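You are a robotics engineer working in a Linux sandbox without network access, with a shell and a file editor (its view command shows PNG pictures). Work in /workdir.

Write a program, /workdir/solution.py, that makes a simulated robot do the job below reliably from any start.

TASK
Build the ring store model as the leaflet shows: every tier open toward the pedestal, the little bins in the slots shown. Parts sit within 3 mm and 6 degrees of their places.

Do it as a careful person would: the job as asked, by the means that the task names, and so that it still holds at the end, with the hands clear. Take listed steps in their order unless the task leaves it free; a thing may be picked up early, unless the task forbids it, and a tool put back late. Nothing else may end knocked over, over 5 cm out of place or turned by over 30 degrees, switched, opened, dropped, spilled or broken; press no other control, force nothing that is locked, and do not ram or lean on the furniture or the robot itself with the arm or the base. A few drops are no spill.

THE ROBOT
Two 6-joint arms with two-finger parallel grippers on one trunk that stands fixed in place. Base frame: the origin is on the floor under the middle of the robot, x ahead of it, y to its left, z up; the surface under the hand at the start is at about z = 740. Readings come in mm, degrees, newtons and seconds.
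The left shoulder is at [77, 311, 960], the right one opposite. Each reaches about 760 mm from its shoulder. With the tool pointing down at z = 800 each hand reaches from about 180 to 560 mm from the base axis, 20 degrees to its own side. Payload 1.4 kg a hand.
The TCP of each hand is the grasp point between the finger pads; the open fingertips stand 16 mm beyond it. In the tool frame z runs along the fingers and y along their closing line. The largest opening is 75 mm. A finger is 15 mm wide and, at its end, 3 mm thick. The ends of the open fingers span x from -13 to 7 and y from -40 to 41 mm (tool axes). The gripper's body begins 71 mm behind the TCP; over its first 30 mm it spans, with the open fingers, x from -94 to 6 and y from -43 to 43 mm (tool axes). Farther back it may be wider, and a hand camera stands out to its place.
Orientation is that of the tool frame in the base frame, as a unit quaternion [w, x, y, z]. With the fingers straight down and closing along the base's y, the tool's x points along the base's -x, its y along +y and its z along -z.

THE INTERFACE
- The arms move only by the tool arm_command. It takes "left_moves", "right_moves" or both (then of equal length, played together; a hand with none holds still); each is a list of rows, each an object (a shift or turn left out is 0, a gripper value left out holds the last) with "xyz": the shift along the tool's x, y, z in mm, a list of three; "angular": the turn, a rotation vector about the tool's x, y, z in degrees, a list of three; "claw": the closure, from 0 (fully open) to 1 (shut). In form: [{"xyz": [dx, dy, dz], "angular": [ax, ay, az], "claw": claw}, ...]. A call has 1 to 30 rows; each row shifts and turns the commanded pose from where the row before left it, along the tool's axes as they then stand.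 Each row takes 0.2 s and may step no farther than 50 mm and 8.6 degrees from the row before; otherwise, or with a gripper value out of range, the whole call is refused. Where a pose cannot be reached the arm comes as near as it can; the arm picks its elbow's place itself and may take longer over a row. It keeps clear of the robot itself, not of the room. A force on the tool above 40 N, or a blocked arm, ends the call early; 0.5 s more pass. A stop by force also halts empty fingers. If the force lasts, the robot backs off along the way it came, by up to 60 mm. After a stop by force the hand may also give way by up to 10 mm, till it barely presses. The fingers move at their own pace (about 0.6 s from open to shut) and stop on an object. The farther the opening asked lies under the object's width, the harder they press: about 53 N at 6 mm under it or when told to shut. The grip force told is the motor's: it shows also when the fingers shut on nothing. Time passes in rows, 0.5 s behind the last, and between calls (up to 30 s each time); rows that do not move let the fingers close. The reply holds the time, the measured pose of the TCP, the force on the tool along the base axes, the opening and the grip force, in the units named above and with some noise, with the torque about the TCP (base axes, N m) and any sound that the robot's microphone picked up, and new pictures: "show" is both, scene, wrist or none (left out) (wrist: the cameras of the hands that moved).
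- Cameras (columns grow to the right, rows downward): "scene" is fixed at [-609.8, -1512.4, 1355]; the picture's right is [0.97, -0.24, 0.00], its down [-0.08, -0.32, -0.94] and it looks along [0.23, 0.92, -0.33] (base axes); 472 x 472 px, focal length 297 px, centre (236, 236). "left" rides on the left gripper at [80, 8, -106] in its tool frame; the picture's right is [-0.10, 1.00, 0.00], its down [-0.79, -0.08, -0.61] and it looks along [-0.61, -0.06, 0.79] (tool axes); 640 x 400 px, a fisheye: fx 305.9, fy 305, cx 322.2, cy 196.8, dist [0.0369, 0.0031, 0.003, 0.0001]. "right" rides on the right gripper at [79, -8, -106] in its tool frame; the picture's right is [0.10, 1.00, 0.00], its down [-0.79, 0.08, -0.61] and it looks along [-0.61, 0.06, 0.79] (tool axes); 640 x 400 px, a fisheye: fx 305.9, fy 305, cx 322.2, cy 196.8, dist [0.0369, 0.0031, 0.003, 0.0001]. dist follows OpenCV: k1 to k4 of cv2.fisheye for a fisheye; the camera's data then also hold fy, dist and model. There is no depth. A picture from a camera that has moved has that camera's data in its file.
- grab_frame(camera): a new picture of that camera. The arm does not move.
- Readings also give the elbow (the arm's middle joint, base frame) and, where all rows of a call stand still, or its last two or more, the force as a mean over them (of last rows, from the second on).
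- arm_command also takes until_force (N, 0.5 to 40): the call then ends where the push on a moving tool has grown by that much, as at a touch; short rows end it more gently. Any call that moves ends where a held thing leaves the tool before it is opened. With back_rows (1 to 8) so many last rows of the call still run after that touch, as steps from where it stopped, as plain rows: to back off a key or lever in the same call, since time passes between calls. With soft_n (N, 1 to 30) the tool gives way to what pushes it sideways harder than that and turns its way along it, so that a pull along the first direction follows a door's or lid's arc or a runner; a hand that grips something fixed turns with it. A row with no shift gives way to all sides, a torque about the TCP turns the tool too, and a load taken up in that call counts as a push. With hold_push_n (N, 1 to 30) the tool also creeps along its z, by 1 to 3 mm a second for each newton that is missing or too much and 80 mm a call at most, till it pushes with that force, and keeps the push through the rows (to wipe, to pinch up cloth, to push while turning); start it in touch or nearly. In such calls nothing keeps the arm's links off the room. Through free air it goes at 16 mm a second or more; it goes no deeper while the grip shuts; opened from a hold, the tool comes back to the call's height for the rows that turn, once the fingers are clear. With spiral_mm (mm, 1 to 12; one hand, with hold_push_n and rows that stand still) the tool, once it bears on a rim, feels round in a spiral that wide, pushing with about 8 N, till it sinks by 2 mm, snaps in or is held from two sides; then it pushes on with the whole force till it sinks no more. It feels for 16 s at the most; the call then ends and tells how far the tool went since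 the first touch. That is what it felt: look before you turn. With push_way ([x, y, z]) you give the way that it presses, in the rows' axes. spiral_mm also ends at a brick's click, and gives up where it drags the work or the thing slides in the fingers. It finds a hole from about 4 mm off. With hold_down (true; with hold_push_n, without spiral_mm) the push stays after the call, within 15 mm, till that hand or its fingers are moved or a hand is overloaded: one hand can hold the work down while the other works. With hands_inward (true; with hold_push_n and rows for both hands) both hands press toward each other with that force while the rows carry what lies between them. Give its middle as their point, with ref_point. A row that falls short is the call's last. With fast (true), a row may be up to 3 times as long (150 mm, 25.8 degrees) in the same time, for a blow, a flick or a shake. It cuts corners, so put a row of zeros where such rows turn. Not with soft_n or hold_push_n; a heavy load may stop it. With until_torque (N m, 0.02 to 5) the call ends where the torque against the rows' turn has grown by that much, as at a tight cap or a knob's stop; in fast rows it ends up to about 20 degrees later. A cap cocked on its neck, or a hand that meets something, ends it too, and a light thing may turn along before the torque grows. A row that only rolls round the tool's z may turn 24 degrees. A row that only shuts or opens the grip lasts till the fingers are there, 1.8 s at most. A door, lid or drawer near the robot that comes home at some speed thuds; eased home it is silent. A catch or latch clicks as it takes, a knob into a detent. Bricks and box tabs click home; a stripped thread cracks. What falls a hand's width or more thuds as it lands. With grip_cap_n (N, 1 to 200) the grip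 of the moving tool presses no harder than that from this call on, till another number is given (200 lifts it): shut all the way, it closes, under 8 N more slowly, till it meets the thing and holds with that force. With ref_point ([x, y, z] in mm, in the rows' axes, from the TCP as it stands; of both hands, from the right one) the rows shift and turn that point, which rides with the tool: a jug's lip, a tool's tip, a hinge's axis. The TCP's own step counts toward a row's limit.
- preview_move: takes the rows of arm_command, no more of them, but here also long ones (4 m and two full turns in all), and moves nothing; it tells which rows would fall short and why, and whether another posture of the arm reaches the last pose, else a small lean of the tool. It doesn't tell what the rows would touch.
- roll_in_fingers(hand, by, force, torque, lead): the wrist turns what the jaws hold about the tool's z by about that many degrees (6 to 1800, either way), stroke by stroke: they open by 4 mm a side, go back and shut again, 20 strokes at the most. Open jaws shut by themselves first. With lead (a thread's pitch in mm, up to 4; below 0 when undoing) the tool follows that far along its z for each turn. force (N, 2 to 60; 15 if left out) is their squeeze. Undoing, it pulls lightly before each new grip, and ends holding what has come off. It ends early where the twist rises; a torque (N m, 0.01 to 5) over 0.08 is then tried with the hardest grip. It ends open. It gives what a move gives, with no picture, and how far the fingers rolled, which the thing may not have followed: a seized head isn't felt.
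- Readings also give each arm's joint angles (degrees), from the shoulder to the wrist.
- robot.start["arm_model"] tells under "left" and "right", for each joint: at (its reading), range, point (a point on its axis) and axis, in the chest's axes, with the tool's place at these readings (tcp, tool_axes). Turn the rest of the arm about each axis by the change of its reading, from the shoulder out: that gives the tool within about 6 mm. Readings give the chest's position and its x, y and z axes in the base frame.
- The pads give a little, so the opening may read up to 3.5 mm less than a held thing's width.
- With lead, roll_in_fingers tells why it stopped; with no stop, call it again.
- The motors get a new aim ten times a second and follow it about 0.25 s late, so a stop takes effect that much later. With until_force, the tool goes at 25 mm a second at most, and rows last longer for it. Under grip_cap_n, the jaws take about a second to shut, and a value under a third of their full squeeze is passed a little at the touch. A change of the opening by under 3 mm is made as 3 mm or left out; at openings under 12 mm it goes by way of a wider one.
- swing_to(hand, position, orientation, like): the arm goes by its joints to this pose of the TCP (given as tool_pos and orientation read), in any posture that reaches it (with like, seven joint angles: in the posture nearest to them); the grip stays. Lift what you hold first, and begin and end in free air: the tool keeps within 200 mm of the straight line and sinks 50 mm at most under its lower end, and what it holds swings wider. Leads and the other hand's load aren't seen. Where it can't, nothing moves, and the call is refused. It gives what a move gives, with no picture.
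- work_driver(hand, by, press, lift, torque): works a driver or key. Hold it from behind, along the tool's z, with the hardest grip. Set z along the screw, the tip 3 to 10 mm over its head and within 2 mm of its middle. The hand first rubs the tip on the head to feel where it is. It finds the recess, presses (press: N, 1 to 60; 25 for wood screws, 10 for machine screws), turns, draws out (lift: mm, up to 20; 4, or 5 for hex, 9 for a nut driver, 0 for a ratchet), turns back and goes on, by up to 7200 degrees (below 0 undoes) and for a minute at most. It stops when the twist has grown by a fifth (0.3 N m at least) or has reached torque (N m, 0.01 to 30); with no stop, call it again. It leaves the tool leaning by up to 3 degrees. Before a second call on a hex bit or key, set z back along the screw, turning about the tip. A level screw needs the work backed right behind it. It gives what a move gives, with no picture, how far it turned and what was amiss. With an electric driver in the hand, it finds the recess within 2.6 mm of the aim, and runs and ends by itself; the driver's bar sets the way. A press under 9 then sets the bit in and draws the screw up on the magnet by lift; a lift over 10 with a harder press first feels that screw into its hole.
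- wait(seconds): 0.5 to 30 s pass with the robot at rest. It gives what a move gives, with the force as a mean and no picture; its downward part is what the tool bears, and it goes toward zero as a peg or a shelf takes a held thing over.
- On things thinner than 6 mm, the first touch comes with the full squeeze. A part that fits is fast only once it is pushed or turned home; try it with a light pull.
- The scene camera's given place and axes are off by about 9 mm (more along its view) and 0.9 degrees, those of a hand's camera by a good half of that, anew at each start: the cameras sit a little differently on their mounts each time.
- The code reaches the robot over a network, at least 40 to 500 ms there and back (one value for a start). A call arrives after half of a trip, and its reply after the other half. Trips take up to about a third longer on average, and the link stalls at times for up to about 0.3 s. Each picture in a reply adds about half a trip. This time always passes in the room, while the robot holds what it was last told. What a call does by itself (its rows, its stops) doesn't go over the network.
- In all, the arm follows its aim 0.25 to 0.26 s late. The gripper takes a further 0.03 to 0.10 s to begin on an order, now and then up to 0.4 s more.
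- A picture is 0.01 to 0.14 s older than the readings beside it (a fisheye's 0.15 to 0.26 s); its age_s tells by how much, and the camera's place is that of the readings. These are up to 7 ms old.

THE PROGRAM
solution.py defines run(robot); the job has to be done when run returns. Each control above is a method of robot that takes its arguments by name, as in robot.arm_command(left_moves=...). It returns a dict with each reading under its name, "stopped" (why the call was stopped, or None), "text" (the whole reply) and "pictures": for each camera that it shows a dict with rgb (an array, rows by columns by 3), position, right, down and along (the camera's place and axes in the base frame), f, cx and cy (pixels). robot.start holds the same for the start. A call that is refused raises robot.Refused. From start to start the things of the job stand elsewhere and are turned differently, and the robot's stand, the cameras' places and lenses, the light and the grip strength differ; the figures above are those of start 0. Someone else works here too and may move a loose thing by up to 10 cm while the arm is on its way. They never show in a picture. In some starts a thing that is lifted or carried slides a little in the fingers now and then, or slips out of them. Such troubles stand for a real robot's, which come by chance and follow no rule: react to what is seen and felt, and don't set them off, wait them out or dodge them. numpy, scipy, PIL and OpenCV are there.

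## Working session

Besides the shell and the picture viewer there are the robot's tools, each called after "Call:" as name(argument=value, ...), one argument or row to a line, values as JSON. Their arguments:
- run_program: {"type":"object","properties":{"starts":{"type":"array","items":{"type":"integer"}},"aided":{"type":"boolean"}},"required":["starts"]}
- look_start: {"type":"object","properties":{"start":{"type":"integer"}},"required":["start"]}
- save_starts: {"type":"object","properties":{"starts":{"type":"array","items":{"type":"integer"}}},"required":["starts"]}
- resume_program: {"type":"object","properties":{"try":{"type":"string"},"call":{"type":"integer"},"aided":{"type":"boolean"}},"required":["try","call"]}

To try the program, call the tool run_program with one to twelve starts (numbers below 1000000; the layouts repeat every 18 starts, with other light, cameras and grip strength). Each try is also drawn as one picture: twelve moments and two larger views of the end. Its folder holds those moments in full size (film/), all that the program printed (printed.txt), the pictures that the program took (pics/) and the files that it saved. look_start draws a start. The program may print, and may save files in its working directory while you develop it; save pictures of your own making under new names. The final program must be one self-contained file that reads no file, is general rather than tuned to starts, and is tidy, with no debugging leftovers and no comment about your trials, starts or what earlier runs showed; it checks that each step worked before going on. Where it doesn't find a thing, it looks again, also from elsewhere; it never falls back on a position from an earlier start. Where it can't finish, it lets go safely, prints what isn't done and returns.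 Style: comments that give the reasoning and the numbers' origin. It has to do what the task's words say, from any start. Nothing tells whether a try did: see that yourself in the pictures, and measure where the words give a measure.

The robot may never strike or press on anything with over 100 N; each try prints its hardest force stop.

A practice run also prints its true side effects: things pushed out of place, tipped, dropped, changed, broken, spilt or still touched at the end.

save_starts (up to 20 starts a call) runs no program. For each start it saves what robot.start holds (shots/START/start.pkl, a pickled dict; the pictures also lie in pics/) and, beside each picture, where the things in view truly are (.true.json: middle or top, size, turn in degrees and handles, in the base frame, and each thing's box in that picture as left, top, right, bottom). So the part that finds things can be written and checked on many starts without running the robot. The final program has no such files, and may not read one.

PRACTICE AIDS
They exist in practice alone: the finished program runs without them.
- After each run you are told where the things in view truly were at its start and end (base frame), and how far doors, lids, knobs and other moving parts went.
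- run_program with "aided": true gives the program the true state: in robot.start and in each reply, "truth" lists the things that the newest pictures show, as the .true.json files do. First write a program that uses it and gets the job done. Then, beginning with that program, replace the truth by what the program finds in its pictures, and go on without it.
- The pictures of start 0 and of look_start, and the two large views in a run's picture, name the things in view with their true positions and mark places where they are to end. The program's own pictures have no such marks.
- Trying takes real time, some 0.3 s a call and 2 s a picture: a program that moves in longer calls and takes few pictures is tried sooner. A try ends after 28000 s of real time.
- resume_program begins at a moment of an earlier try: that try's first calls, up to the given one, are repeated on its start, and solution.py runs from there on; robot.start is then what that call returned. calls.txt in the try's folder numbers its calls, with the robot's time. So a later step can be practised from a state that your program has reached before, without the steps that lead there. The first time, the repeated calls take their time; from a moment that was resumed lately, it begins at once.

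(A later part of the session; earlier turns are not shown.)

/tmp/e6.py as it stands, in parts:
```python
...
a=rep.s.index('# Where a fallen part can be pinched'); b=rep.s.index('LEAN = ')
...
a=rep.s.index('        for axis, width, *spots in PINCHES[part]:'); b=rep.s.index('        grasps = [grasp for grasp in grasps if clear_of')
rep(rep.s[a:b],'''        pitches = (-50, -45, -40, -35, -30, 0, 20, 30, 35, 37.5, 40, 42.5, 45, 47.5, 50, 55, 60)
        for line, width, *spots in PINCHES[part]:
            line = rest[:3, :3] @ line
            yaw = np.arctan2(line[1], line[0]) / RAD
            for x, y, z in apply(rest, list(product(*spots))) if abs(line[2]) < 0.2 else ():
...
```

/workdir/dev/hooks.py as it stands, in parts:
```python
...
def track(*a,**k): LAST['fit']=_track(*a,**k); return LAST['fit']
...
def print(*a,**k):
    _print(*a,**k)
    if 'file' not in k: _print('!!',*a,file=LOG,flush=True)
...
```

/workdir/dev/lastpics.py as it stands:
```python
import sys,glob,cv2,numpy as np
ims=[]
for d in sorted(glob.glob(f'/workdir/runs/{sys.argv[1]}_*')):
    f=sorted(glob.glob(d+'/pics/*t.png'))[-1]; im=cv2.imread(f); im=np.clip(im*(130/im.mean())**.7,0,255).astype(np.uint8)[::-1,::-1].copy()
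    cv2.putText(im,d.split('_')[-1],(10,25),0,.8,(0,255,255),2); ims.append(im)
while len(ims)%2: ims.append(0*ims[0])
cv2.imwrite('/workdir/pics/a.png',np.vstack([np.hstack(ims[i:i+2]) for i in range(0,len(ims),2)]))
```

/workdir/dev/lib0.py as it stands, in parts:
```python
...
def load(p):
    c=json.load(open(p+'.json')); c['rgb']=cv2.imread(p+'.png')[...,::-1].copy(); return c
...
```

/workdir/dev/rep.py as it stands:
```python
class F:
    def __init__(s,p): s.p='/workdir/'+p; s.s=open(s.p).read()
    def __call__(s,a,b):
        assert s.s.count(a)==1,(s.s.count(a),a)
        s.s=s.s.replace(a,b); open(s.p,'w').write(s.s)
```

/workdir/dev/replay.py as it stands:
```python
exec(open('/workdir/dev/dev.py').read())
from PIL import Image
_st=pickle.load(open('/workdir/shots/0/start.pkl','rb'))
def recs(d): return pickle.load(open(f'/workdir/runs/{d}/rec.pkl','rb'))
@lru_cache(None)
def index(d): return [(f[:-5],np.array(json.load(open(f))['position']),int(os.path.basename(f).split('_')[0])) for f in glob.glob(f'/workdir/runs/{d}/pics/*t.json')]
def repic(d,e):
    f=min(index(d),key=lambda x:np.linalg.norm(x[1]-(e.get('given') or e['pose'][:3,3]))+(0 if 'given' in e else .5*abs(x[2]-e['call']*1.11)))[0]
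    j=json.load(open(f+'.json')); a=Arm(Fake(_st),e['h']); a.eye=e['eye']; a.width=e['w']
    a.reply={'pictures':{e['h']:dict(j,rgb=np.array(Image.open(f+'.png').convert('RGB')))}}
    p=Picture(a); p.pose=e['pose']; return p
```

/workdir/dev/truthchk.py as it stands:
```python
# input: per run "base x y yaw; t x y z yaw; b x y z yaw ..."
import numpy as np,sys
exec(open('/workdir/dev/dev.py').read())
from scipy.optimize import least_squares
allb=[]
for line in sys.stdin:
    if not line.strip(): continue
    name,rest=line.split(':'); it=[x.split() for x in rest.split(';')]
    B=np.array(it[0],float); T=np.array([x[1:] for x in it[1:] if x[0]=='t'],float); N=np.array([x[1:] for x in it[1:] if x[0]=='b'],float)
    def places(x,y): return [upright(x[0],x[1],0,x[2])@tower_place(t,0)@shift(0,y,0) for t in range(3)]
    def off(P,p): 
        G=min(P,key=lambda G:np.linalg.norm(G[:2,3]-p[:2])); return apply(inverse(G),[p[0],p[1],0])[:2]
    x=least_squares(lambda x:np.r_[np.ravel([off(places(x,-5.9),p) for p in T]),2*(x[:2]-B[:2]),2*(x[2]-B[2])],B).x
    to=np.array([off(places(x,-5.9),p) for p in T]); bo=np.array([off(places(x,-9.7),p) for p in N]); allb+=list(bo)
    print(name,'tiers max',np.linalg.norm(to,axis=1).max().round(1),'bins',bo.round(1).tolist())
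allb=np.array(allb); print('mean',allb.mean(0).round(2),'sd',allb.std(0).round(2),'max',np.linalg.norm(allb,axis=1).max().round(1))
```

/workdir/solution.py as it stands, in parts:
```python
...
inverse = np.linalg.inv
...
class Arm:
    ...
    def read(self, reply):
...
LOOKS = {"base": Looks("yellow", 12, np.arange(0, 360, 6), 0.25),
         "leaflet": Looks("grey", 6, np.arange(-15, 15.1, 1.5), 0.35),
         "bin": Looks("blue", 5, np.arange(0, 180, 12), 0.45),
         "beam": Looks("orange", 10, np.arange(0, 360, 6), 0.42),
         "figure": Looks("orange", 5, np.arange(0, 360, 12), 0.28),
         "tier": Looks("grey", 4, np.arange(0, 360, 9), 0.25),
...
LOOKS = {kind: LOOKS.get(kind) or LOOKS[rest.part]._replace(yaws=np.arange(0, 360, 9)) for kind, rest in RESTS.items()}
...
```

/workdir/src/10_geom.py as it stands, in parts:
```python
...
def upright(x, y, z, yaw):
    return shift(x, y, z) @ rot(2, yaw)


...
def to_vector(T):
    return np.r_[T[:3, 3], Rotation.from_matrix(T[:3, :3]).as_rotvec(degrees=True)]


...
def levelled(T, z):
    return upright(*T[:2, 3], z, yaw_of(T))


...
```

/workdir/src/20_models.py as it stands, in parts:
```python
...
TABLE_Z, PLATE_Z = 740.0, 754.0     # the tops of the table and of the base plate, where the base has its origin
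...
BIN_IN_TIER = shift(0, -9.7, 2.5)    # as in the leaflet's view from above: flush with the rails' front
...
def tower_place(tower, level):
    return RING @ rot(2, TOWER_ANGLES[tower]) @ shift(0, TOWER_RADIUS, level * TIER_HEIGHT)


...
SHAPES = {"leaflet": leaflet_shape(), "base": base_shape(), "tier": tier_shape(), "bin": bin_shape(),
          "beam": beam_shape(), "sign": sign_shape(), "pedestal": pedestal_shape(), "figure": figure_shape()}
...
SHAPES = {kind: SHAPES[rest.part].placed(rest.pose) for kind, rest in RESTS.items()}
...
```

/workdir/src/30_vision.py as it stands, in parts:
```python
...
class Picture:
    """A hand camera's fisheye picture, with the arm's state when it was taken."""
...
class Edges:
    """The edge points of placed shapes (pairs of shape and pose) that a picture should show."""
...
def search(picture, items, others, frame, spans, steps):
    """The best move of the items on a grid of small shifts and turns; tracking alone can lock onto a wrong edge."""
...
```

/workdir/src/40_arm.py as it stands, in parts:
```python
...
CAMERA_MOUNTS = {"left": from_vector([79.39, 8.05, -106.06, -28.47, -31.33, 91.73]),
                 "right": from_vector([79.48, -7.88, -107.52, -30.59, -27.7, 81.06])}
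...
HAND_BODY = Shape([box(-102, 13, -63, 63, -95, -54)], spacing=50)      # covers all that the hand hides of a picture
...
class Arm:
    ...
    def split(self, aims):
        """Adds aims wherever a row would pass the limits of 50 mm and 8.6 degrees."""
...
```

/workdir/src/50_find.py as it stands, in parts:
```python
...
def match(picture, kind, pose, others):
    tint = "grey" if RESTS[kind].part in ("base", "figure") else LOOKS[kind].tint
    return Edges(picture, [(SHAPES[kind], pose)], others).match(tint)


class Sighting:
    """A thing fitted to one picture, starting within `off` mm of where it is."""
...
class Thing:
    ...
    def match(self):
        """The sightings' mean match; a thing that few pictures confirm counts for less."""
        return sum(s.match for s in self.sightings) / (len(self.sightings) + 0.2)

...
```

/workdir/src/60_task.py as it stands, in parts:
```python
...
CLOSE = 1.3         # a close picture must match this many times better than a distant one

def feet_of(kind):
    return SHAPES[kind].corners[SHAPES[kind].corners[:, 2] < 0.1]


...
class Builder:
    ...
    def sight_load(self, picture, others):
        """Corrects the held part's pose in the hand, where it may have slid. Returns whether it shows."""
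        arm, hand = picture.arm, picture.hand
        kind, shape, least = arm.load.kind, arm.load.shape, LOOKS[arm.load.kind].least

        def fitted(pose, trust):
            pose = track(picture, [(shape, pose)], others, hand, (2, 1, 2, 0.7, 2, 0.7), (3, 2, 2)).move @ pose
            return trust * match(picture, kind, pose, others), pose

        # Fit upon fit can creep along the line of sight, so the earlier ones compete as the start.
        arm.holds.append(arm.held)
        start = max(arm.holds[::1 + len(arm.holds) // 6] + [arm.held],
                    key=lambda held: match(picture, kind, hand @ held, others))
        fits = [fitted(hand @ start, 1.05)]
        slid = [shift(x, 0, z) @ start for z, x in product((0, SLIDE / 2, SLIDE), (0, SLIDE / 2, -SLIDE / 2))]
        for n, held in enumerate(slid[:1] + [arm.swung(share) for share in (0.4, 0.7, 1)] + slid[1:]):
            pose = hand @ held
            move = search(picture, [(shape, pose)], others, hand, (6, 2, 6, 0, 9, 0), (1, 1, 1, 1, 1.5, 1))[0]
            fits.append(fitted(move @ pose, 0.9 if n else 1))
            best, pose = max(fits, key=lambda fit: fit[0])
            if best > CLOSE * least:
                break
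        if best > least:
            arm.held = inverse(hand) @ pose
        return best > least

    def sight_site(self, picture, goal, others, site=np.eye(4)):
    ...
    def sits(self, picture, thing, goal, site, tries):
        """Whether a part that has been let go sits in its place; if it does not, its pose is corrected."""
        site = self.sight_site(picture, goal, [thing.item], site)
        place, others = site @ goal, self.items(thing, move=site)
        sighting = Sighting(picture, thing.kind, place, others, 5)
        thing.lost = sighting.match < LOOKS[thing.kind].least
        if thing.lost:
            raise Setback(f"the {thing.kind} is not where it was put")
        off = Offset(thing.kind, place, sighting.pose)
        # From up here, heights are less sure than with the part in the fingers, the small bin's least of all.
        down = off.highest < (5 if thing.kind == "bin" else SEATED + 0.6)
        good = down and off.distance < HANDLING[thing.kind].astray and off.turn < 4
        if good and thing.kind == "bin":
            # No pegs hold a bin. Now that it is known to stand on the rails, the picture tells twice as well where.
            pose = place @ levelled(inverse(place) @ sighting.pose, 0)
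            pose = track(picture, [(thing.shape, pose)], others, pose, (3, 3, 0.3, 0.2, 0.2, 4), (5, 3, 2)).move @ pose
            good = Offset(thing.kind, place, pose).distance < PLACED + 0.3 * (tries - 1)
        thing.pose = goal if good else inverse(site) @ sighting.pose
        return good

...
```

```bash
cd /workdir; cat > /tmp/e.py <<'E'
exec(open('/workdir/dev/rep.py').read())
rep=F('src/60_task.py')
rep('''def feet_of(kind):
''','''def faintest(kind):
    """The least match of a part that is held or has just been let go; a sheen can wash out the blue of a bin."""
    return LOOKS[kind].least * (0.7 if kind == "bin" else 1)


def feet_of(kind):
''')
rep('''        kind, shape, least = arm.load.kind, arm.load.shape, LOOKS[arm.load.kind].least
''','''        kind, shape = arm.load.kind, arm.load.shape
''')
rep('''            if best > CLOSE * least:
                break
        if best > least:
            arm.held = inverse(hand) @ pose
        return best > least
''','''            if best > CLOSE * LOOKS[kind].least:
                break
        if best > faintest(kind):
            arm.held = inverse(hand) @ pose
        return best > faintest(kind)
''')
rep('''        thing.lost = sighting.match < LOOKS[thing.kind].least
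''','''        thing.lost = sighting.match < faintest(thing.kind)
''')
E
python /tmp/e.py; awk 'length>120' src/*.py; cat src/[1-9]*.py > solution.py; diff /tmp/solution_062.py solution.py; python -c "import solution"; grep -n -i -E "open\(|pickle|truth|start [0-9]|debug|todo|trial|earlier run" solution.py
```

```text
1707a1708,1712
> def faintest(kind):
>     """The least match of a part that is held or has just been let go; a sheen can wash out the blue of a bin."""
>     return LOOKS[kind].least * (0.7 if kind == "bin" else 1)
> 
> 
1970c1975
<         kind, shape, least = arm.load.kind, arm.load.shape, LOOKS[arm.load.kind].least
---
>         kind, shape = arm.load.kind, arm.load.shape
1987c1992
<             if best > CLOSE * least:
---
>             if best > CLOSE * LOOKS[kind].least:
1989c1994
<         if best > least:
---
>         if best > faintest(kind):
1991c1996
<         return best > least
---
>         return best > faintest(kind)
2083c2088
<         thing.lost = sighting.match < LOOKS[thing.kind].least
---
>         thing.lost = sighting.match < faintest(thing.kind)
```

Call:
run_program(
  starts=[110,111,112,113,114,115],
)

```text
start 110: the program ran to its end; ended at 1553 s after 523 calls; force stops 0; side effects: none; picture: runs/064_start110/film.png
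truly, at the start (base frame, mm): model base middle [417.0, -162.0, 751.0], turned -179.0 degrees; rack tier middle [228.0, -253.0, 762.0], turned 0.0 degrees; rack tier middle [293.0, 33.0, 762.0], turned -84.0 degrees; rack tier middle [280.0, 345.0, 762.0], turned -128.0 degrees; model bin middle [233.0, -382.0, 755.0], turned 29.0 degrees; model bin middle [510.0, -329.0, 755.0], turned -143.0 degrees; rack tier middle [500.0, 43.0, 762.0], turned -151.0 degrees; rack tier middle [315.0, 151.0, 762.0], turned -102.0 degrees; rack tier middle [304.0, 240.0, 762.0], turned 8.0 degrees; model bin middle [380.0, -632.0, 755.0], turned -157.0 degrees; model bin middle [275.0, -628.0, 755.0], turned -80.0 degrees; rack tier middle [385.0, 19.0, 762.0], turned 15.0 degrees; rack tier middle [434.0, 143.0, 762.0], turned -96.0 degrees; rack tier middle [449.0, 255.0, 762.0], turned 68.0 degrees; model bin middle [511.0, -512.0, 755.0], turned -73.0 degrees; model bin middle [465.0, -604.0, 755.0], turned -128.0 degrees
truly, at the end (base frame, mm): model base middle [417.0, -162.0, 751.0], turned -179.0 degrees; rack tier middle [418.0, -231.0, 776.0], turned -179.0 degrees; rack tier middle [499.0, -204.0, 815.0], turned -144.0 degrees; rack tier middle [338.0, -206.0, 854.0], turned 146.0 degrees; model bin middle [418.0, -226.0, 850.0], turned -179.0 degrees; model bin middle [498.0, -201.0, 772.0], turned -147.0 degrees; rack tier middle [419.0, -231.0, 815.0], turned -179.0 degrees; rack tier middle [337.0, -206.0, 776.0], turned 146.0 degrees; rack tier middle [499.0, -204.0, 854.0], turned -144.0 degrees; model bin middle [419.0, -227.0, 811.0], turned 0.0 degrees; model bin middle [339.0, -202.0, 772.0], turned -35.0 degrees; rack tier middle [499.0, -204.0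, 776.0], turned -144.0 degrees; rack tier middle [337.0, -206.0, 815.0], turned 146.0 degrees; rack tier middle [419.0, -231.0, 854.0], turned -179.0 degrees; model bin middle [339.0, -202.0, 811.0], turned -34.0 degrees; model bin middle [338.0, -203.0, 850.0], turned -34.0 degrees
The ring store is built.

start 111: the program ran to its end; ended at 1563 s after 482 calls; force stops 0; side effects: none; picture: runs/064_start111/film.png
truly, at the start (base frame, mm): model base middle [445.0, -10.0, 751.0], turned -90.0 degrees; rack tier middle [274.0, 192.0, 762.0], turned -3.0 degrees; rack tier middle [277.0, 62.0, 762.0], turned -81.0 degrees; rack tier middle [289.0, 434.0, 762.0], turned 105.0 degrees; model bin middle [275.0, -49.0, 755.0], turned 60.0 degrees; model bin middle [598.0, -246.0, 755.0], turned -18.0 degrees; rack tier middle [305.0, 305.0, 762.0], turned 178.0 degrees; rack tier middle [365.0, 198.0, 762.0], turned 144.0 degrees; rack tier middle [372.0, 407.0, 762.0], turned -5.0 degrees; model bin middle [295.0, -347.0, 755.0], turned 83.0 degrees; model bin middle [441.0, -361.0, 755.0], turned 70.0 degrees; rack tier middle [685.0, 313.0, 762.0], turned 143.0 degrees; rack tier middle [467.0, 280.0, 762.0], turned 65.0 degrees; rack tier middle [471.0, 431.0, 762.0], turned 53.0 degrees; model bin middle [365.0, -230.0, 755.0], turned 61.0 degrees; model bin middle [595.0, -163.0, 755.0], turned -166.0 degrees
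truly, at the end (base frame, mm): model base middle [445.0, -10.0, 751.0], turned -90.0 degrees; rack tier middle [488.0, -91.0, 776.0], turned -125.0 degrees; rack tier middle [488.0, -91.0, 815.0], turned -125.0 degrees; rack tier middle [488.0, 71.0, 854.0], turned -55.0 degrees; model bin middle [485.0, -88.0, 811.0], turned -126.0 degrees; model bin middle [511.0, -10.0, 811.0], turned -90.0 degrees; rack tier middle [514.0, -10.0, 776.0], turned -90.0 degrees; rack tier middle [488.0, 71.0, 815.0], turned -55.0 degrees; rack tier middle [488.0, 71.0, 776.0], turned -55.0 degrees; model bin middle [486.0, 68.0, 850.0], turned 126.0 degrees; model bin middle [487.0, -89.0, 772.0], turned 55.0 degrees; rack tier middle [488.0, -91.0, 854.0], turned -125.0 degrees; rack tier middle [514.0, -10.0, 854.0], turned -90.0 degrees; rack tier middle [514.0, -10.0, 815.0], turned -90.0 degrees; model bin middle [484.0, -90.0, 850.0], turned -125.0 degrees; model bin middle [511.0, -9.0, 850.0], turned -89.0 degrees
The ring store is built.

start 112: the program ran to its end; ended at 1503 s after 481 calls; force stops 0; side effects: none; picture: runs/064_start112/film.png
truly, at the start (base frame, mm): model base middle [441.0, -156.0, 751.0], turned -94.0 degrees; rack tier middle [231.0, -78.0, 762.0], turned 35.0 degrees; rack tier middle [242.0, 159.0, 762.0], turned -133.0 degrees; rack tier middle [228.0, 55.0, 762.0], turned 129.0 degrees; model bin middle [190.0, -680.0, 755.0], turned 5.0 degrees; model bin middle [285.0, -472.0, 755.0], turned 140.0 degrees; rack tier middle [362.0, 54.0, 762.0], turned -80.0 degrees; rack tier middle [247.0, 267.0, 762.0], turned 53.0 degrees; rack tier middle [344.0, 264.0, 762.0], turned 103.0 degrees; model bin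 middle [253.0, -565.0, 755.0], turned 130.0 degrees; model bin middle [371.0, -539.0, 755.0], turned -22.0 degrees; rack tier middle [348.0, 170.0, 762.0], turned -146.0 degrees; rack tier middle [429.0, 137.0, 762.0], turned -87.0 degrees; rack tier middle [656.0, 127.0, 762.0], turned -47.0 degrees; model bin middle [386.0, -368.0, 755.0], turned -46.0 degrees; model bin middle [463.0, -397.0, 755.0], turned 93.0 degrees
truly, at the end (base frame, mm): model base middle [441.0, -156.0, 751.0], turned -94.0 degrees; rack tier middle [479.0, -239.0, 815.0], turned -129.0 degrees; rack tier middle [479.0, -239.0, 776.0], turned -129.0 degrees; rack tier middle [490.0, -78.0, 815.0], turned -59.0 degrees; model bin middle [507.0, -158.0, 850.0], turned 86.0 degrees; model bin middle [476.0, -236.0, 772.0], turned 51.0 degrees; rack tier middle [490.0, -78.0, 776.0], turned -59.0 degrees; rack tier middle [479.0, -238.0, 854.0], turned -129.0 degrees; rack tier middle [510.0, -160.0, 854.0], turned -94.0 degrees; model bin middle [507.0, -159.0, 811.0], turned -94.0 degrees; model bin middle [476.0, -236.0, 850.0], turned 50.0 degrees; rack tier middle [510.0, -160.0, 815.0], turned -94.0 degrees; rack tier middle [510.0, -160.0, 776.0], turned -94.0 degrees; rack tier middle [490.0, -77.0, 854.0], turned -59.0 degrees; model bin middle [487.0, -79.0, 772.0], turned -59.0 degrees; model bin middle [477.0, -236.0, 811.0], turned 50.0 degrees
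Setback: a tier is not where it was.
The ring store is built.

start 113: the program ran to its end; ended at 1342 s after 404 calls; force stops 0; side effects: none; picture: runs/064_start113/film.png
truly, at the start (base frame, mm): model base middle [404.0, -174.0, 751.0], turned -89.0 degrees; rack tier middle [226.0, -79.0, 762.0], turned -83.0 degrees; rack tier middle [237.0, 39.0, 762.0], turned 128.0 degrees; rack tier middle [230.0, 217.0, 762.0], turned -102.0 degrees; model bin middle [234.0, -166.0, 755.0], turned -79.0 degrees; model bin middle [267.0, -397.0, 755.0], turned -17.0 degrees; rack tier middle [417.0, 42.0, 762.0], turned 84.0 degrees; rack tier middle [329.0, 70.0, 762.0], turned -84.0 degrees; rack tier middle [342.0, 175.0, 762.0], turned 115.0 degrees; model bin middle [277.0, -514.0, 755.0], turned -102.0 degrees; model bin middle [564.0, -554.0, 755.0], turned -134.0 degrees; rack tier middle [351.0, 276.0, 762.0], turned -128.0 degrees; rack tier middle [433.0, 169.0, 762.0], turned -75.0 degrees; rack tier middle [578.0, 296.0, 762.0], turned 21.0 degrees; model bin middle [393.0, -463.0, 755.0], turned 32.0 degrees; model bin middle [439.0, -357.0, 755.0], turned -75.0 degrees
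truly, at the end (base frame, mm): model base middle [404.0, -174.0, 751.0], turned -89.0 degrees; rack tier middle [449.0, -254.0, 776.0], turned -124.0 degrees; rack tier middle [448.0, -254.0, 854.0], turned -124.0 degrees; rack tier middle [449.0, -254.0, 815.0], turned -124.0 degrees; model bin middle [443.0, -92.0, 850.0], turned -54.0 degrees; model bin middle [446.0, -252.0, 811.0], turned 56.0 degrees; rack tier middle [473.0, -172.0, 776.0], turned -88.0 degrees; rack tier middle [445.0, -92.0, 776.0], turned -54.0 degrees; rack tier middle [472.0, -172.0, 854.0], turned -88.0 degrees; model bin middle [447.0, -252.0, 850.0], turned -124.0 degrees; model bin middle [469.0, -172.0, 850.0], turned -88.0 degrees; rack tier middle [473.0, -172.0, 815.0], turned -88.0 degrees; rack tier middle [445.0, -92.0, 815.0], turned -54.0 degrees; rack tier middle [445.0, -92.0, 854.0], turned -54.0 degrees; model bin middle [447.0, -253.0, 772.0], turned 56.0 degrees; model bin middle [443.0, -94.0, 772.0], turned -54.0 degrees
The ring store is built.

start 114: the program ran to its end; ended at 1725 s after 539 calls; force stops 0; side effects: none; picture: runs/064_start114/film.png
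truly, at the start (base frame, mm): model base middle [473.0, -31.0, 751.0], turned -77.0 degrees; rack tier middle [288.0, -72.0, 762.0], turned 90.0 degrees; rack tier middle [277.0, 126.0, 762.0], turned -136.0 degrees; rack tier middle [290.0, 251.0, 762.0], turned -140.0 degrees; model bin middle [278.0, -175.0, 755.0], turned -120.0 degrees; model bin middle [382.0, -253.0, 755.0], turned -1.0 degrees; rack tier middle [382.0, 191.0, 762.0], turned -95.0 degrees; rack tier middle [487.0, 208.0, 762.0], turned -57.0 degrees; rack tier middle [366.0, 380.0, 762.0], turned -176.0 degrees; model bin middle [302.0, -375.0, 755.0], turned -77.0 degrees; model bin middle [508.0, -410.0, 755.0], turned 118.0 degrees; rack tier middle [423.0, 513.0, 762.0], turned -107.0 degrees; rack tier middle [700.0, 281.0, 762.0], turned -114.0 degrees; rack tier middle [489.0, 359.0, 762.0], turned 145.0 degrees; model bin middle [369.0, -447.0, 755.0], turned 81.0 degrees; model bin middle [630.0, -329.0, 755.0], turned 160.0 degrees
truly, at the end (base frame, mm): model base middle [473.0, -31.0, 751.0], turned -77.0 degrees; rack tier middle [497.0, 58.0, 854.0], turned -42.0 degrees; rack tier middle [540.0, -15.0, 815.0], turned -77.0 degrees; rack tier middle [533.0, -100.0, 854.0], turned -112.0 degrees; model bin middle [494.0, 57.0, 850.0], turned 139.0 degrees; model bin middle [495.0, 57.0, 772.0], turned -41.0 degrees; rack tier middle [497.0, 58.0, 776.0], turned -42.0 degrees; rack tier middle [540.0, -15.0, 776.0], turned -77.0 degrees; rack tier middle [497.0, 58.0, 815.0], turned -42.0 degrees; model bin middle [531.0, -98.0, 850.0], turned -113.0 degrees; rack tier middle [534.0, -100.0, 776.0], turned -112.0 degrees; rack tier middle [540.0, -15.0, 854.0], turned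 -77.0 degrees; model bin middle [537.0, -16.0, 850.0], turned 104.0 degrees; model bin middle [537.0, -15.0, 811.0], turned -76.0 degrees; curved tie beam middle [540.0, -15.0, 880.0], turned -77.0 degrees; model pedestal middle [403.0, -47.0, 782.0], turned -81.0 degrees
Setback: the left arm fell short: stopped in row 3 (left hand): the held thing left the tool; the commanded pose is now the measured one.
Setback: the tier has slipped out of the fingers.
Setback: the right arm fell short: stopped in row 9 (right hand): the held thing left the tool; the commanded pose is now the measured one.
Setback: the pedestal has slipped out of the fingers.
The ring store is built.

start 115: the program ran to its end; ended at 1483 s after 499 calls; force stops 0; side effects: none; picture: runs/064_start115/film.png
truly, at the start (base frame, mm): model base middle [395.0, -10.0, 751.0], turned -90.0 degrees; rack tier middle [224.0, 210.0, 762.0], turned -11.0 degrees; rack tier middle [326.0, 386.0, 762.0], turned -170.0 degrees; rack tier middle [225.0, 357.0, 762.0], turned -85.0 degrees; model bin middle [572.0, -305.0, 755.0], turned 162.0 degrees; model bin middle [294.0, -347.0, 755.0], turned 143.0 degrees; rack tier middle [324.0, 205.0, 762.0], turned -18.0 degrees; rack tier middle [229.0, 52.0, 762.0], turned -12.0 degrees; rack tier middle [314.0, 531.0, 762.0], turned -139.0 degrees; model bin middle [231.0, -49.0, 755.0], turned -64.0 degrees; model bin middle [377.0, -531.0, 755.0], turned -140.0 degrees; rack tier middle [438.0, 278.0, 762.0], turned 0.0 degrees; rack tier middle [511.0, 469.0, 762.0], turned -70.0 degrees; rack tier middle [419.0, 407.0, 762.0], turned 142.0 degrees; model bin middle [298.0, -425.0, 755.0], turned 88.0 degrees; model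 bin middle [221.0, -218.0, 755.0], turned -77.0 degrees
truly, at the end (base frame, mm): model base middle [395.0, -10.0, 751.0], turned -90.0 degrees; rack tier middle [439.0, -92.0, 854.0], turned -124.0 degrees; rack tier middle [464.0, -10.0, 815.0], turned -90.0 degrees; rack tier middle [464.0, -10.0, 854.0], turned -89.0 degrees; model bin middle [459.0, -10.0, 811.0], turned 90.0 degrees; model bin middle [436.0, 70.0, 772.0], turned 125.0 degrees; rack tier middle [438.0, 71.0, 776.0], turned -55.0 degrees; rack tier middle [439.0, -91.0, 815.0], turned -125.0 degrees; rack tier middle [439.0, -91.0, 776.0], turned -125.0 degrees; model bin middle [460.0, -11.0, 850.0], turned 91.0 degrees; model bin middle [436.0, -91.0, 772.0], turned -126.0 degrees; rack tier middle [438.0, 71.0, 815.0], turned -55.0 degrees; rack tier middle [464.0, -10.0, 776.0], turned -90.0 degrees; rack tier middle [438.0, 71.0, 854.0], turned -54.0 degrees; model bin middle [436.0, -89.0, 850.0], turned 56.0 degrees; model bin middle [433.0, 66.0, 850.0], turned -54.0 degrees
The ring store is built.
```

```bash
cd /workdir; python dev/lastpics.py 064; python -c "
import cv2; a=cv2.imread('/workdir/pics/a.png'); cv2.imwrite('/workdir/pics/a.png',cv2.resize(a,None,fx=.75,fy=.75,interpolation=cv2.INTER_AREA))"; python dev/truthchk.py <<'E'
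110: 417 -162 -179; t 418 -231 776 -179; t 499 -204 815 -144; t 338 -206 854 146; b 418 -226 850 -179; b 498 -201 772 -147; t 419 -231 815 -179; t 337 -206 776 146; t 499 -204 854 -144; b 419 -227 811 0; b 339 -202 772 -35; t 499 -204 776 -144; t 337 -206 815 146; t 419 -231 854 -179; b 339 -202 811 -34; b 338 -203 850 -34
111: 445 -10 -90; t 488 -91 776 -125; t 488 -91 815 -125; t 488 71 854 -55; b 485 -88 811 -126; b 511 -10 811 -90; t 514 -10 776 -90; t 488 71 815 -55; t 488 71 776 -55; b 486 68 850 126; b 487 -89 772 55; t 488 -91 854 -125; t 514 -10 854 -90; t 514 -10 815 -90; b 484 -90 850 -125; b 511 -9 850 -89
112: 441 -156 -94; t 479 -239 815 -129; t 479 -239 776 -129; t 490 -78 815 -59; b 507 -158 850 86; b 476 -236 772 51; t 490 -78 776 -59; t 479 -238 854 -129; t 510 -160 854 -94; b 507 -159 811 -94; b 476 -236 850 50; t 510 -160 815 -94; t 510 -160 776 -94; t 490 -77 854 -59; b 487 -79 772 -59; b 477 -236 811 50
113: 404 -174 -88.6; t 449 -254 776 -124; t 448 -254 854 -124; t 449 -254 815 -124; b 443 -92 850 -54; b 446 -252 811 56; t 473 -172 776 -88; t 445 -92 776 -54; t 472 -172 854 -88; b 447 -252 850 -124; b 469 -172 850 -88; t 473 -172 815 -88; t 445 -92 815 -54; t 445 -92 854 -54; b 447 -253 772 56; b 443 -94 772 -54
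114: 473 -31 -77; t 497 58 854 -42; t 540 -15 815 -77; t 533 -100 854 -112; b 494 57 850 139; b 495 57 772 -41; t 497 58 776 -42; t 540 -15 776 -77; t 497 58 815 -42; b 531 -98 850 -113; t 534 -100 776 -112; t 540 -15 854 -77; b 537 -16 850 104; b 537 -15 811 -76
115: 395 -10 -90; t 439 -92 854 -124; t 464 -10 815 -90; t 464 -10 854 -89; b 459 -10 811 90; b 436 70 772 125; t 438 71 776 -55; t 439 -91 815 -125; t 439 -91 776 -125; b 460 -11 850 91; b 436 -91 772 -126; t 438 71 815 -55; t 464 -10 776 -90; t 438 71 854 -54; b 436 -89 850 56; b 433 66 850 -54
E
```

```text
110 tiers max 1.1 bins [[0.4, -1.0], [-1.0, 0.7], [-0.6, -0.0], [0.9, -1.1], [0.9, -1.1], [1.2, 0.3]]
111 tiers max 0.3 bins [[-0.5, -0.6], [-0.0, 1.0], [1.1, 0.2], [-0.9, 1.6], [1.7, -0.3], [-1.0, 1.0]]
112 tiers max 1.2 bins [[-1.9, 0.7], [-0.6, -0.7], [-0.9, 0.7], [-0.6, -0.7], [-0.3, 0.6], [-1.2, 0.1]]
113 tiers max 1.1 bins [[-1.3, 2.0], [0.2, 0.2], [-0.4, 1.0], [-0.4, 0.1], [0.4, 1.6], [0.3, 0.8]]
114 tiers max 0.7 bins [[-1.6, 1.1], [-0.9, 1.8], [-0.7, 0.7], [0.1, 0.5], [-0.9, 0.7]]
115 tiers max 1.0 bins [[0.0, -1.3], [-0.5, 1.4], [1.0, -0.3], [1.6, 1.4], [-0.0, 0.3], [1.0, -3.3]]
mean [-0.15  0.29] sd [0.91 1.05] max 3.5
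```

View /workdir/pics/a.png

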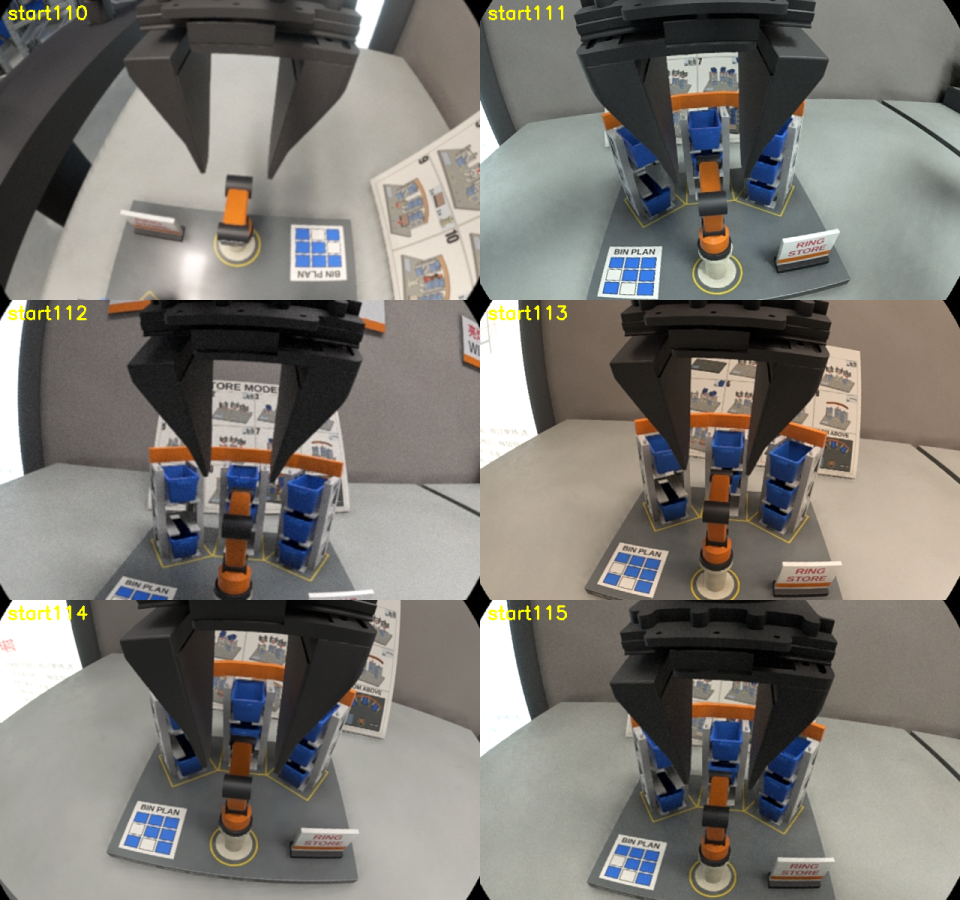

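```bash
cd /workdir; cat dev/dev.py | cut -c1-220; cat dev/near.py | cut -c1-220; cat dev/binerr.py | cut -c1-260
```

```text
import os; os.environ["OMP_NUM_THREADS"]=os.environ["OPENBLAS_NUM_THREADS"]="1"
import glob,pickle,json,sys,os,time
for _f in sorted(glob.glob('/workdir/src/[1-9]*.py')): exec(compile(open(_f).read(),_f,'exec'))
exec(open('/workdir/dev/draw.py').read())
class Fake:
    def __init__(s,r): s.start=r
def truth(s):
    th={}
    for f in glob.glob(f'/workdir/shots/{s%18}/pics/*.true.json'):
        for t in json.load(open(f))['things']: th[(t['name'],tuple(t['centre']))]=t
    out=[]
    for t in th.values():
        k=t['name'].split()[1]; T=upright(*t['centre'][:2],PLATE_Z if k=='base' else TABLE_Z,t['yaw'])
        out.append((k,T@shift(0,5.5,0) if k=='tier' else T))
    return out
def loadsurvey(d):
    L=pickle.load(open(d+'/survey.pkl','rb')); st=pickle.load(open('/workdir/shots/0/start.pkl','rb')); arms={h:Arm(Fake(st),h) for h in SIDES}
    def pic(e):
        a=arms[e['h']]; a.q=e['q']; a.aim=e['q']+e['lag']; a.width=e['w']; a.reply={'pictures':{e['h']:e['pic']}}; return Picture(a)
    P=[pic(e) for e in L[2:]]
    for a in arms.values(): a.eyescore=calibrate_eye(a,[p for p in P if p.arm is a])
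    return arms,P
SURV={int(d.split('start')[1]):d for d in sorted(glob.glob('/workdir/runs/*')) if os.path.exists(d+'/survey.pkl')}
def calibrated(s):
    arms,P=loadsurvey(SURV[s]); arms=list(arms.values()); S=[x for x in map(sight_base,P) if x]
    base=Thing('base',levelled(max(S,key=lambda x:x.count).pose,PLATE_Z),S); m=calibrate(arms,[base],P); return arms,P,base,m
cv2.setNumThreads(1)
# crops of a run's pictures about a point: near.py RUN FROMPIC COUNT x y z
import glob,cv2,numpy as np,os,sys,json
d,a,cnt=sys.argv[1],int(sys.argv[2]),int(sys.argv[3]); P=np.array(list(map(float,sys.argv[4:7])))
fs=sorted(glob.glob(f'/workdir/runs/{d}/pics/*t.png'),key=lambda f:int(os.path.basename(f).split('_')[0])); ims=[]
for f in fs:
    n=int(os.path.basename(f).split('_')[0])
    if n<a or len(ims)>=cnt: continue
    j=json.load(open(f[:-4]+'.json')); v=np.array([j['right'],j['down'],j['along']])@(P-j['position']); r=np.hypot(*v[:2]); t=np.arctan2(r,v[2])
    u=np.array([j['cx'],j['cy']])+j['f']*t*v[:2]/r
    if not(20<u[0]<620 and 20<u[1]<380): continue
    s=305*130/np.linalg.norm(v); im=cv2.getRectSubPix(cv2.imread(f),(int(s),int(s)),tuple(u))
    im=cv2.resize(im[::-1,::-1],(400,400),interpolation=cv2.INTER_CUBIC); cv2.putText(im,str(n),(5,20),0,.7,(0,0,255),2); ims.append(im)
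while len(ims)%4: ims.append(ims[0]*0)
cv2.imwrite(sys.argv[7] if len(sys.argv)>7 else '/workdir/pics/a.png',np.vstack([np.hstack(ims[i:i+4]) for i in range(0,len(ims),4)]))
exec(open('/workdir/dev/replay.py').read())
import re
out=[]
for d in sys.argv[2:]:
    A=recs(d); R=[e for e in A if e['tag']=='site']; loads={e['call']:e for e in A if e['tag']=='load'}
    log=open(f'/workdir/runs/{d}/log.txt').read().split('== call ')[1:]
    starts=[int(b.split()[0]) for b in log]+[10**6]
    for b,a,z in zip(log,starts,starts[1:]):
        m=re.search(r'-> (bin \d of the \w+ tower)',b.split('\n')[0]); s=re.findall(r'sits True \[.*?\] \[(.*?)\]',b)
        if not(m and s): continue
        pl=m[1]; mine=[e for e in R if a<e['call']<=z]; 
        if len(mine)<4: continue
        G0=mine[-1]['goal']; sign=1
        T=[T for k,T,p in R[-1]['things'] if p==pl]
        if not T: continue
        nominal=[e for e in R[-1]['things'] if e[2]==pl.replace('bin','tier')][0][1]@BIN_IN_TIER
        def rel(e,pose):
            E=inverse(e['site']@nominal)@pose; return E[:3,3]
        row={'d':d,'pl':pl,'grasp':b.split('\n')[0].split('] ')[1].split()[0]}
        for name,e in (('above',mine[-4]),('catch',mine[-3]),('seat',mine[-2])):
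            l=loads[e['call']]; row[name]=rel(e,e['pose']@inverse(e['eye'])@l['held'])
        def measure(e,free):
            p=repic(d,e); site=e['site']; G=site@nominal
            others=[(SHAPES[k2],site@T2) for k2,T2,pl2 in e['things'] if (pl2 or k2=='base') and pl2!=pl]
            if len(Edges(p,[(SHAPES['bin'],G)],others))<60: return None
            s=Sighting(p,'bin',G,others,5)
            if free: return rel(e,s.pose)
            S=G@levelled(inverse(G)@s.pose,0)
            P=track(p,[(SHAPES['bin'],S)],others,S,(3,3,.3,.2,.2,4),(5,3,2)).move@S
            return rel(e,P) if match(p,'bin',P,others)>.55 else None
        row['free']=measure(mine[-1],1); row['tied']=measure(mine[-1],0)
        later=[e for e in R if e['call']>z and np.linalg.norm(e['pose'][:3,3]-nominal[:3,3])<260]
        # one picture per later move
        seen={}
        for e in later: seen[np.searchsorted(starts,e['call'])]=e
        v=[x for x in (measure(e,0) for e in list(seen.values())[:7]) if x is not None]
        row['later']=np.median(v,0) if len(v)>1 else None; row['n']=len(v)
        out.append(row)
pickle.dump(out,open(f'/tmp/binerr{sys.argv[1]}.pkl','wb'))
```

```bash
cd /workdir; cat > /tmp/t.py <<'E'
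import glob,json,os,numpy as np
for f in sorted(glob.glob('/workdir/runs/064_start115/pics/*t.json'),key=lambda f:int(os.path.basename(f).split('_')[0])):
    j=json.load(open(f)); n=int(os.path.basename(f).split('_')[0])
    if n<330: continue
    P=np.array(j['position']); a=np.array(j['along']); r=np.array(j['right']); d=np.array(j['down'])
    tcp=P+133*(a*.99+d*.0)+0
    print(os.path.basename(f)[:5],tcp.round().astype(int),end=' | ')
E
python /tmp/t.py
```

```text
333_r [440 -92 873] | 334_r [438 -92 863] | 337_r [438 -92 907] | 338_r [ 295 -424  829] | 340_r [ 292 -423  771] | 344_r [429 -83 936] | 346_r [428 -85 910] | 347_r [428 -84 884] | 349_r [427 -84 867] | 352_r [429 -85 911] | 353_r [428 -84 884] | 354_r [428 -85 867] | 357_r [427 -86 911] | 360_l [227 -41 832] | 363_l [235 -40 770] | 368_l [464  -4 926] | 371_l [459  -5 901] | 372_l [460  -6 874] | 373_l [460  -6 857] | 377_l [458  -3 901] | 378_l [458  -4 875] | 379_l [458  -4 858] | 382_l [459  -4 898] | 383_l [464  -3 917] | 385_l [459  -5 857] | 389_l [463  -4 925] | 392_l [460  -6 900] | 393_l [460  -7 874] | 396_l [459  -4 901] | 397_l [459  -4 874] | 398_l [459  -5 858] | 401_l [460  -5 898] | 403_r [ 212 -219  828] | 405_r [ 210 -220  773] | 409_r [ 255 -209  822] | 414_r [ 259 -207  821] | 417_l [ 254 -211  826] | 419_l [ 262 -212  764] | 423_l [441  73 928] | 427_l [435  73 905] | 428_l [435  73 875] | 429_l [435  72 860] | 432_l [435  74 898] | 434_l [562 281 820] | 438_l [560 281 762] | 441_l [480  -4 933] | 444_l [491  -2 904] | 450_l [489  -4 904] | 451_l [488  -3 894] | 452_l [488  -3 894] | 456_l [488  -4 902] | 457_l [488  -3 894] | 458_l [488  -3 893] | 461_l [489  -4 903] | 462_l [488  -3 894] | 463_l [488  -3 894] | 470_l [489  -3 903] | 471_l [490  -4 895] | 478_l [488  -4 903] | 482_l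 [488  -4 904] | 483_l [487  -3 894] | 484_l [487  -3 893] | 489_l [490  -5 902] | 490_l [489  -4 895] | 491_l [489  -4 894] | 494_l [490  -2 903] | 495_l [488  -1 891] | 498_l [491  -2 930] | 500_r [ 432 -320  842] | 502_r [ 434 -320  784] | 506_r [320 -97 851] | 508_r [322 -99 808] | 509_r [319 -99 802] | 512_r [321 -98 808] | 513_r [318 -99 802] | 516_r [321 -99 809] | 517_r [ 319 -101  797] | 520_r [321 -99 846] | 521_r [ 349 -275  852] | 523_r [ 349 -274  788] | 526_r [324  -8 852] | 531_r [326  -8 816] | 533_r [324 -10 803] | 536_r [325 -10 850] | 537_r [ 545 -172  868] | 540_r [ 546 -164  813] | 544_r [311 -10 924] | 547_r [310 -10 884] | 550_r [311 -10 885] | 551_r [310 -12 872] | 554_r [310 -12 920] | 
```

```bash
cd /workdir; cat > /tmp/t.py <<'E'
exec(open('/workdir/dev/dev.py').read())
np.set_printoptions(suppress=True,precision=1)
def loadpic(f,eye=None):
    j=json.load(open(f[:-4]+'.json')); h='left' if 'left' in f else 'right'
    class A: pass
    a=A(); a.name=h; a.q=a.aim=np.zeros(6); a.errors=np.zeros(24); a.width=10; a.eye=CAMERA_MOUNTS[h]
    T=np.eye(4); T[:3,:3]=np.array([j['right'],j['down'],j['along']]).T; T[:3,3]=j['position']; a.camera_pose=lambda *x:T
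    j['rgb']=cv2.imread(f)[...,::-1]; a.reply={'pictures':{h:j}}; p=Picture(a); p.cover=[HAND_BODY]; return p
B=upright(395.2,-10,PLATE_Z,-89.8)
built=[(SHAPES['base'],B)]+[(SHAPES['tier'],B@tower_place(t,l)) for t in range(3) for l in range(3)]
G=B@tower_place(0,2)@BIN_IN_TIER; tiles=[]
for n in (428,429,432,441,450,463,483,495,498,506,520,526,536,544,554):
    p=loadpic(glob.glob(f'runs/064_start115/pics/{n}_*t.png')[0]); mv=np.eye(4); F=G
    for spans,steps in (((30,30,24,0,0,0),(2,2,4,1,1,1)),((4,4,4,3,3,3),(1,1,2,1.5,1.5,1.5))):
        mv=search(p,[(s,mv@T) for s,T in built],[],mv@F,spans,steps)[0]@mv
        for k in range(2): mv=track(p,[(s,mv@T) for s,T in built],[],mv@F,(5,5,5,2,2,2),(10,6,4,3,2)).move@mv
    O=[(s,mv@T) for s,T in built]; g=mv@G; s=Sighting(p,'bin',g,O,5)
    S=g@levelled(inverse(g)@s.pose,0); P=track(p,[(SHAPES['bin'],S)],O,S,(3,3,.3,.2,.2,4),(5,3,2)).move@S
    print(n,'site %.2f'%Edges(p,O).match('grey'),'free',to_vector(inverse(g)@s.pose),'%.2f'%s.match,'tied',to_vector(inverse(g)@P)[[0,1,5]],'%.2f'%match(p,'bin',P,O))
E
python /tmp/t.py; python dev/near.py 064_start115 428 4 435 70 850
```

```text
428 site 0.31 free [-1.6 -1.8  2.8 -0.7 -0.   0.5] 0.24 tied [-2.8  1.3  5.8] 0.22
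429 site 0.28 free [ 0.7 -1.   0.3  0.3 -0.   0.3] 0.35 tied [ 0.7 -0.9  0.3] 0.36
432 site 0.13 free [-3.5 -4.4 -4.  -0.1 -0.   6.8] 0.08 tied [-4.4 -3.9  6. ] 0.00
441 site 0.06 free [ 6.1  2.7 -1.6  0.   0.  -3.4] 0.00 tied [ 5.6  3.7 -3.2] 0.00
450 site 0.14 free [-3.7 -3.   4.7 -0.1 -0.3 -2.9] 0.01 tied [-4.5 -3.2 -3.4] 0.00
463 site 0.21 free [-0.1 -1.5  0.7 -0.1 -0.1  0.1] 0.45 tied [-0.2 -2.1  0. ] 0.45
483 site 0.12 free [-6.   4.4  2.5 -0.  -0.1 -2.2] 0.06 tied [-5.5  5.4 -2. ] 0.06
495 site 0.15 free [-3.6 -2.4  3.4 -0.1 -0.3  1.3] 0.53 tied [-3.3 -3.4  2.2] 0.29
498 site 0.26 free [ 0.9 -3.6  0.  -0.1  0.   0.6] 0.86 tied [ 0.9 -3.7  0.6] 0.86
506 site 0.25 free [-0.6 -1.6  0.1  0.   0.1  2.7] 0.70 tied [-0.1 -1.4  1.6] 0.70
520 site 0.28 free [-0.2 -3.3  0.6 -0.   0.   1.9] 0.61 tied [-0.5 -1.8  2.4] 0.63
526 site 0.29 free [ 0.4 -3.   0.4  0.   0.5  0. ] 0.84 tied [ 0.2 -2.5  0.5] 0.84
536 site 0.32 free [ 0.5 -3.   0.4 -0.   0.5  0.2] 0.84 tied [ 0.4 -2.5  0.5] 0.84
544 site 0.24 free [-0.3 -4.1  2.   0.1 -0.3  3.9] 0.44 tied [-0.1 -1.4  5.2] 0.38
554 site 0.29 free [ 3.4  1.9 -2.1 -0.1 -0.1  6. ] 0.18 tied [ 2.4 -0.7  6.1] 0.17
```

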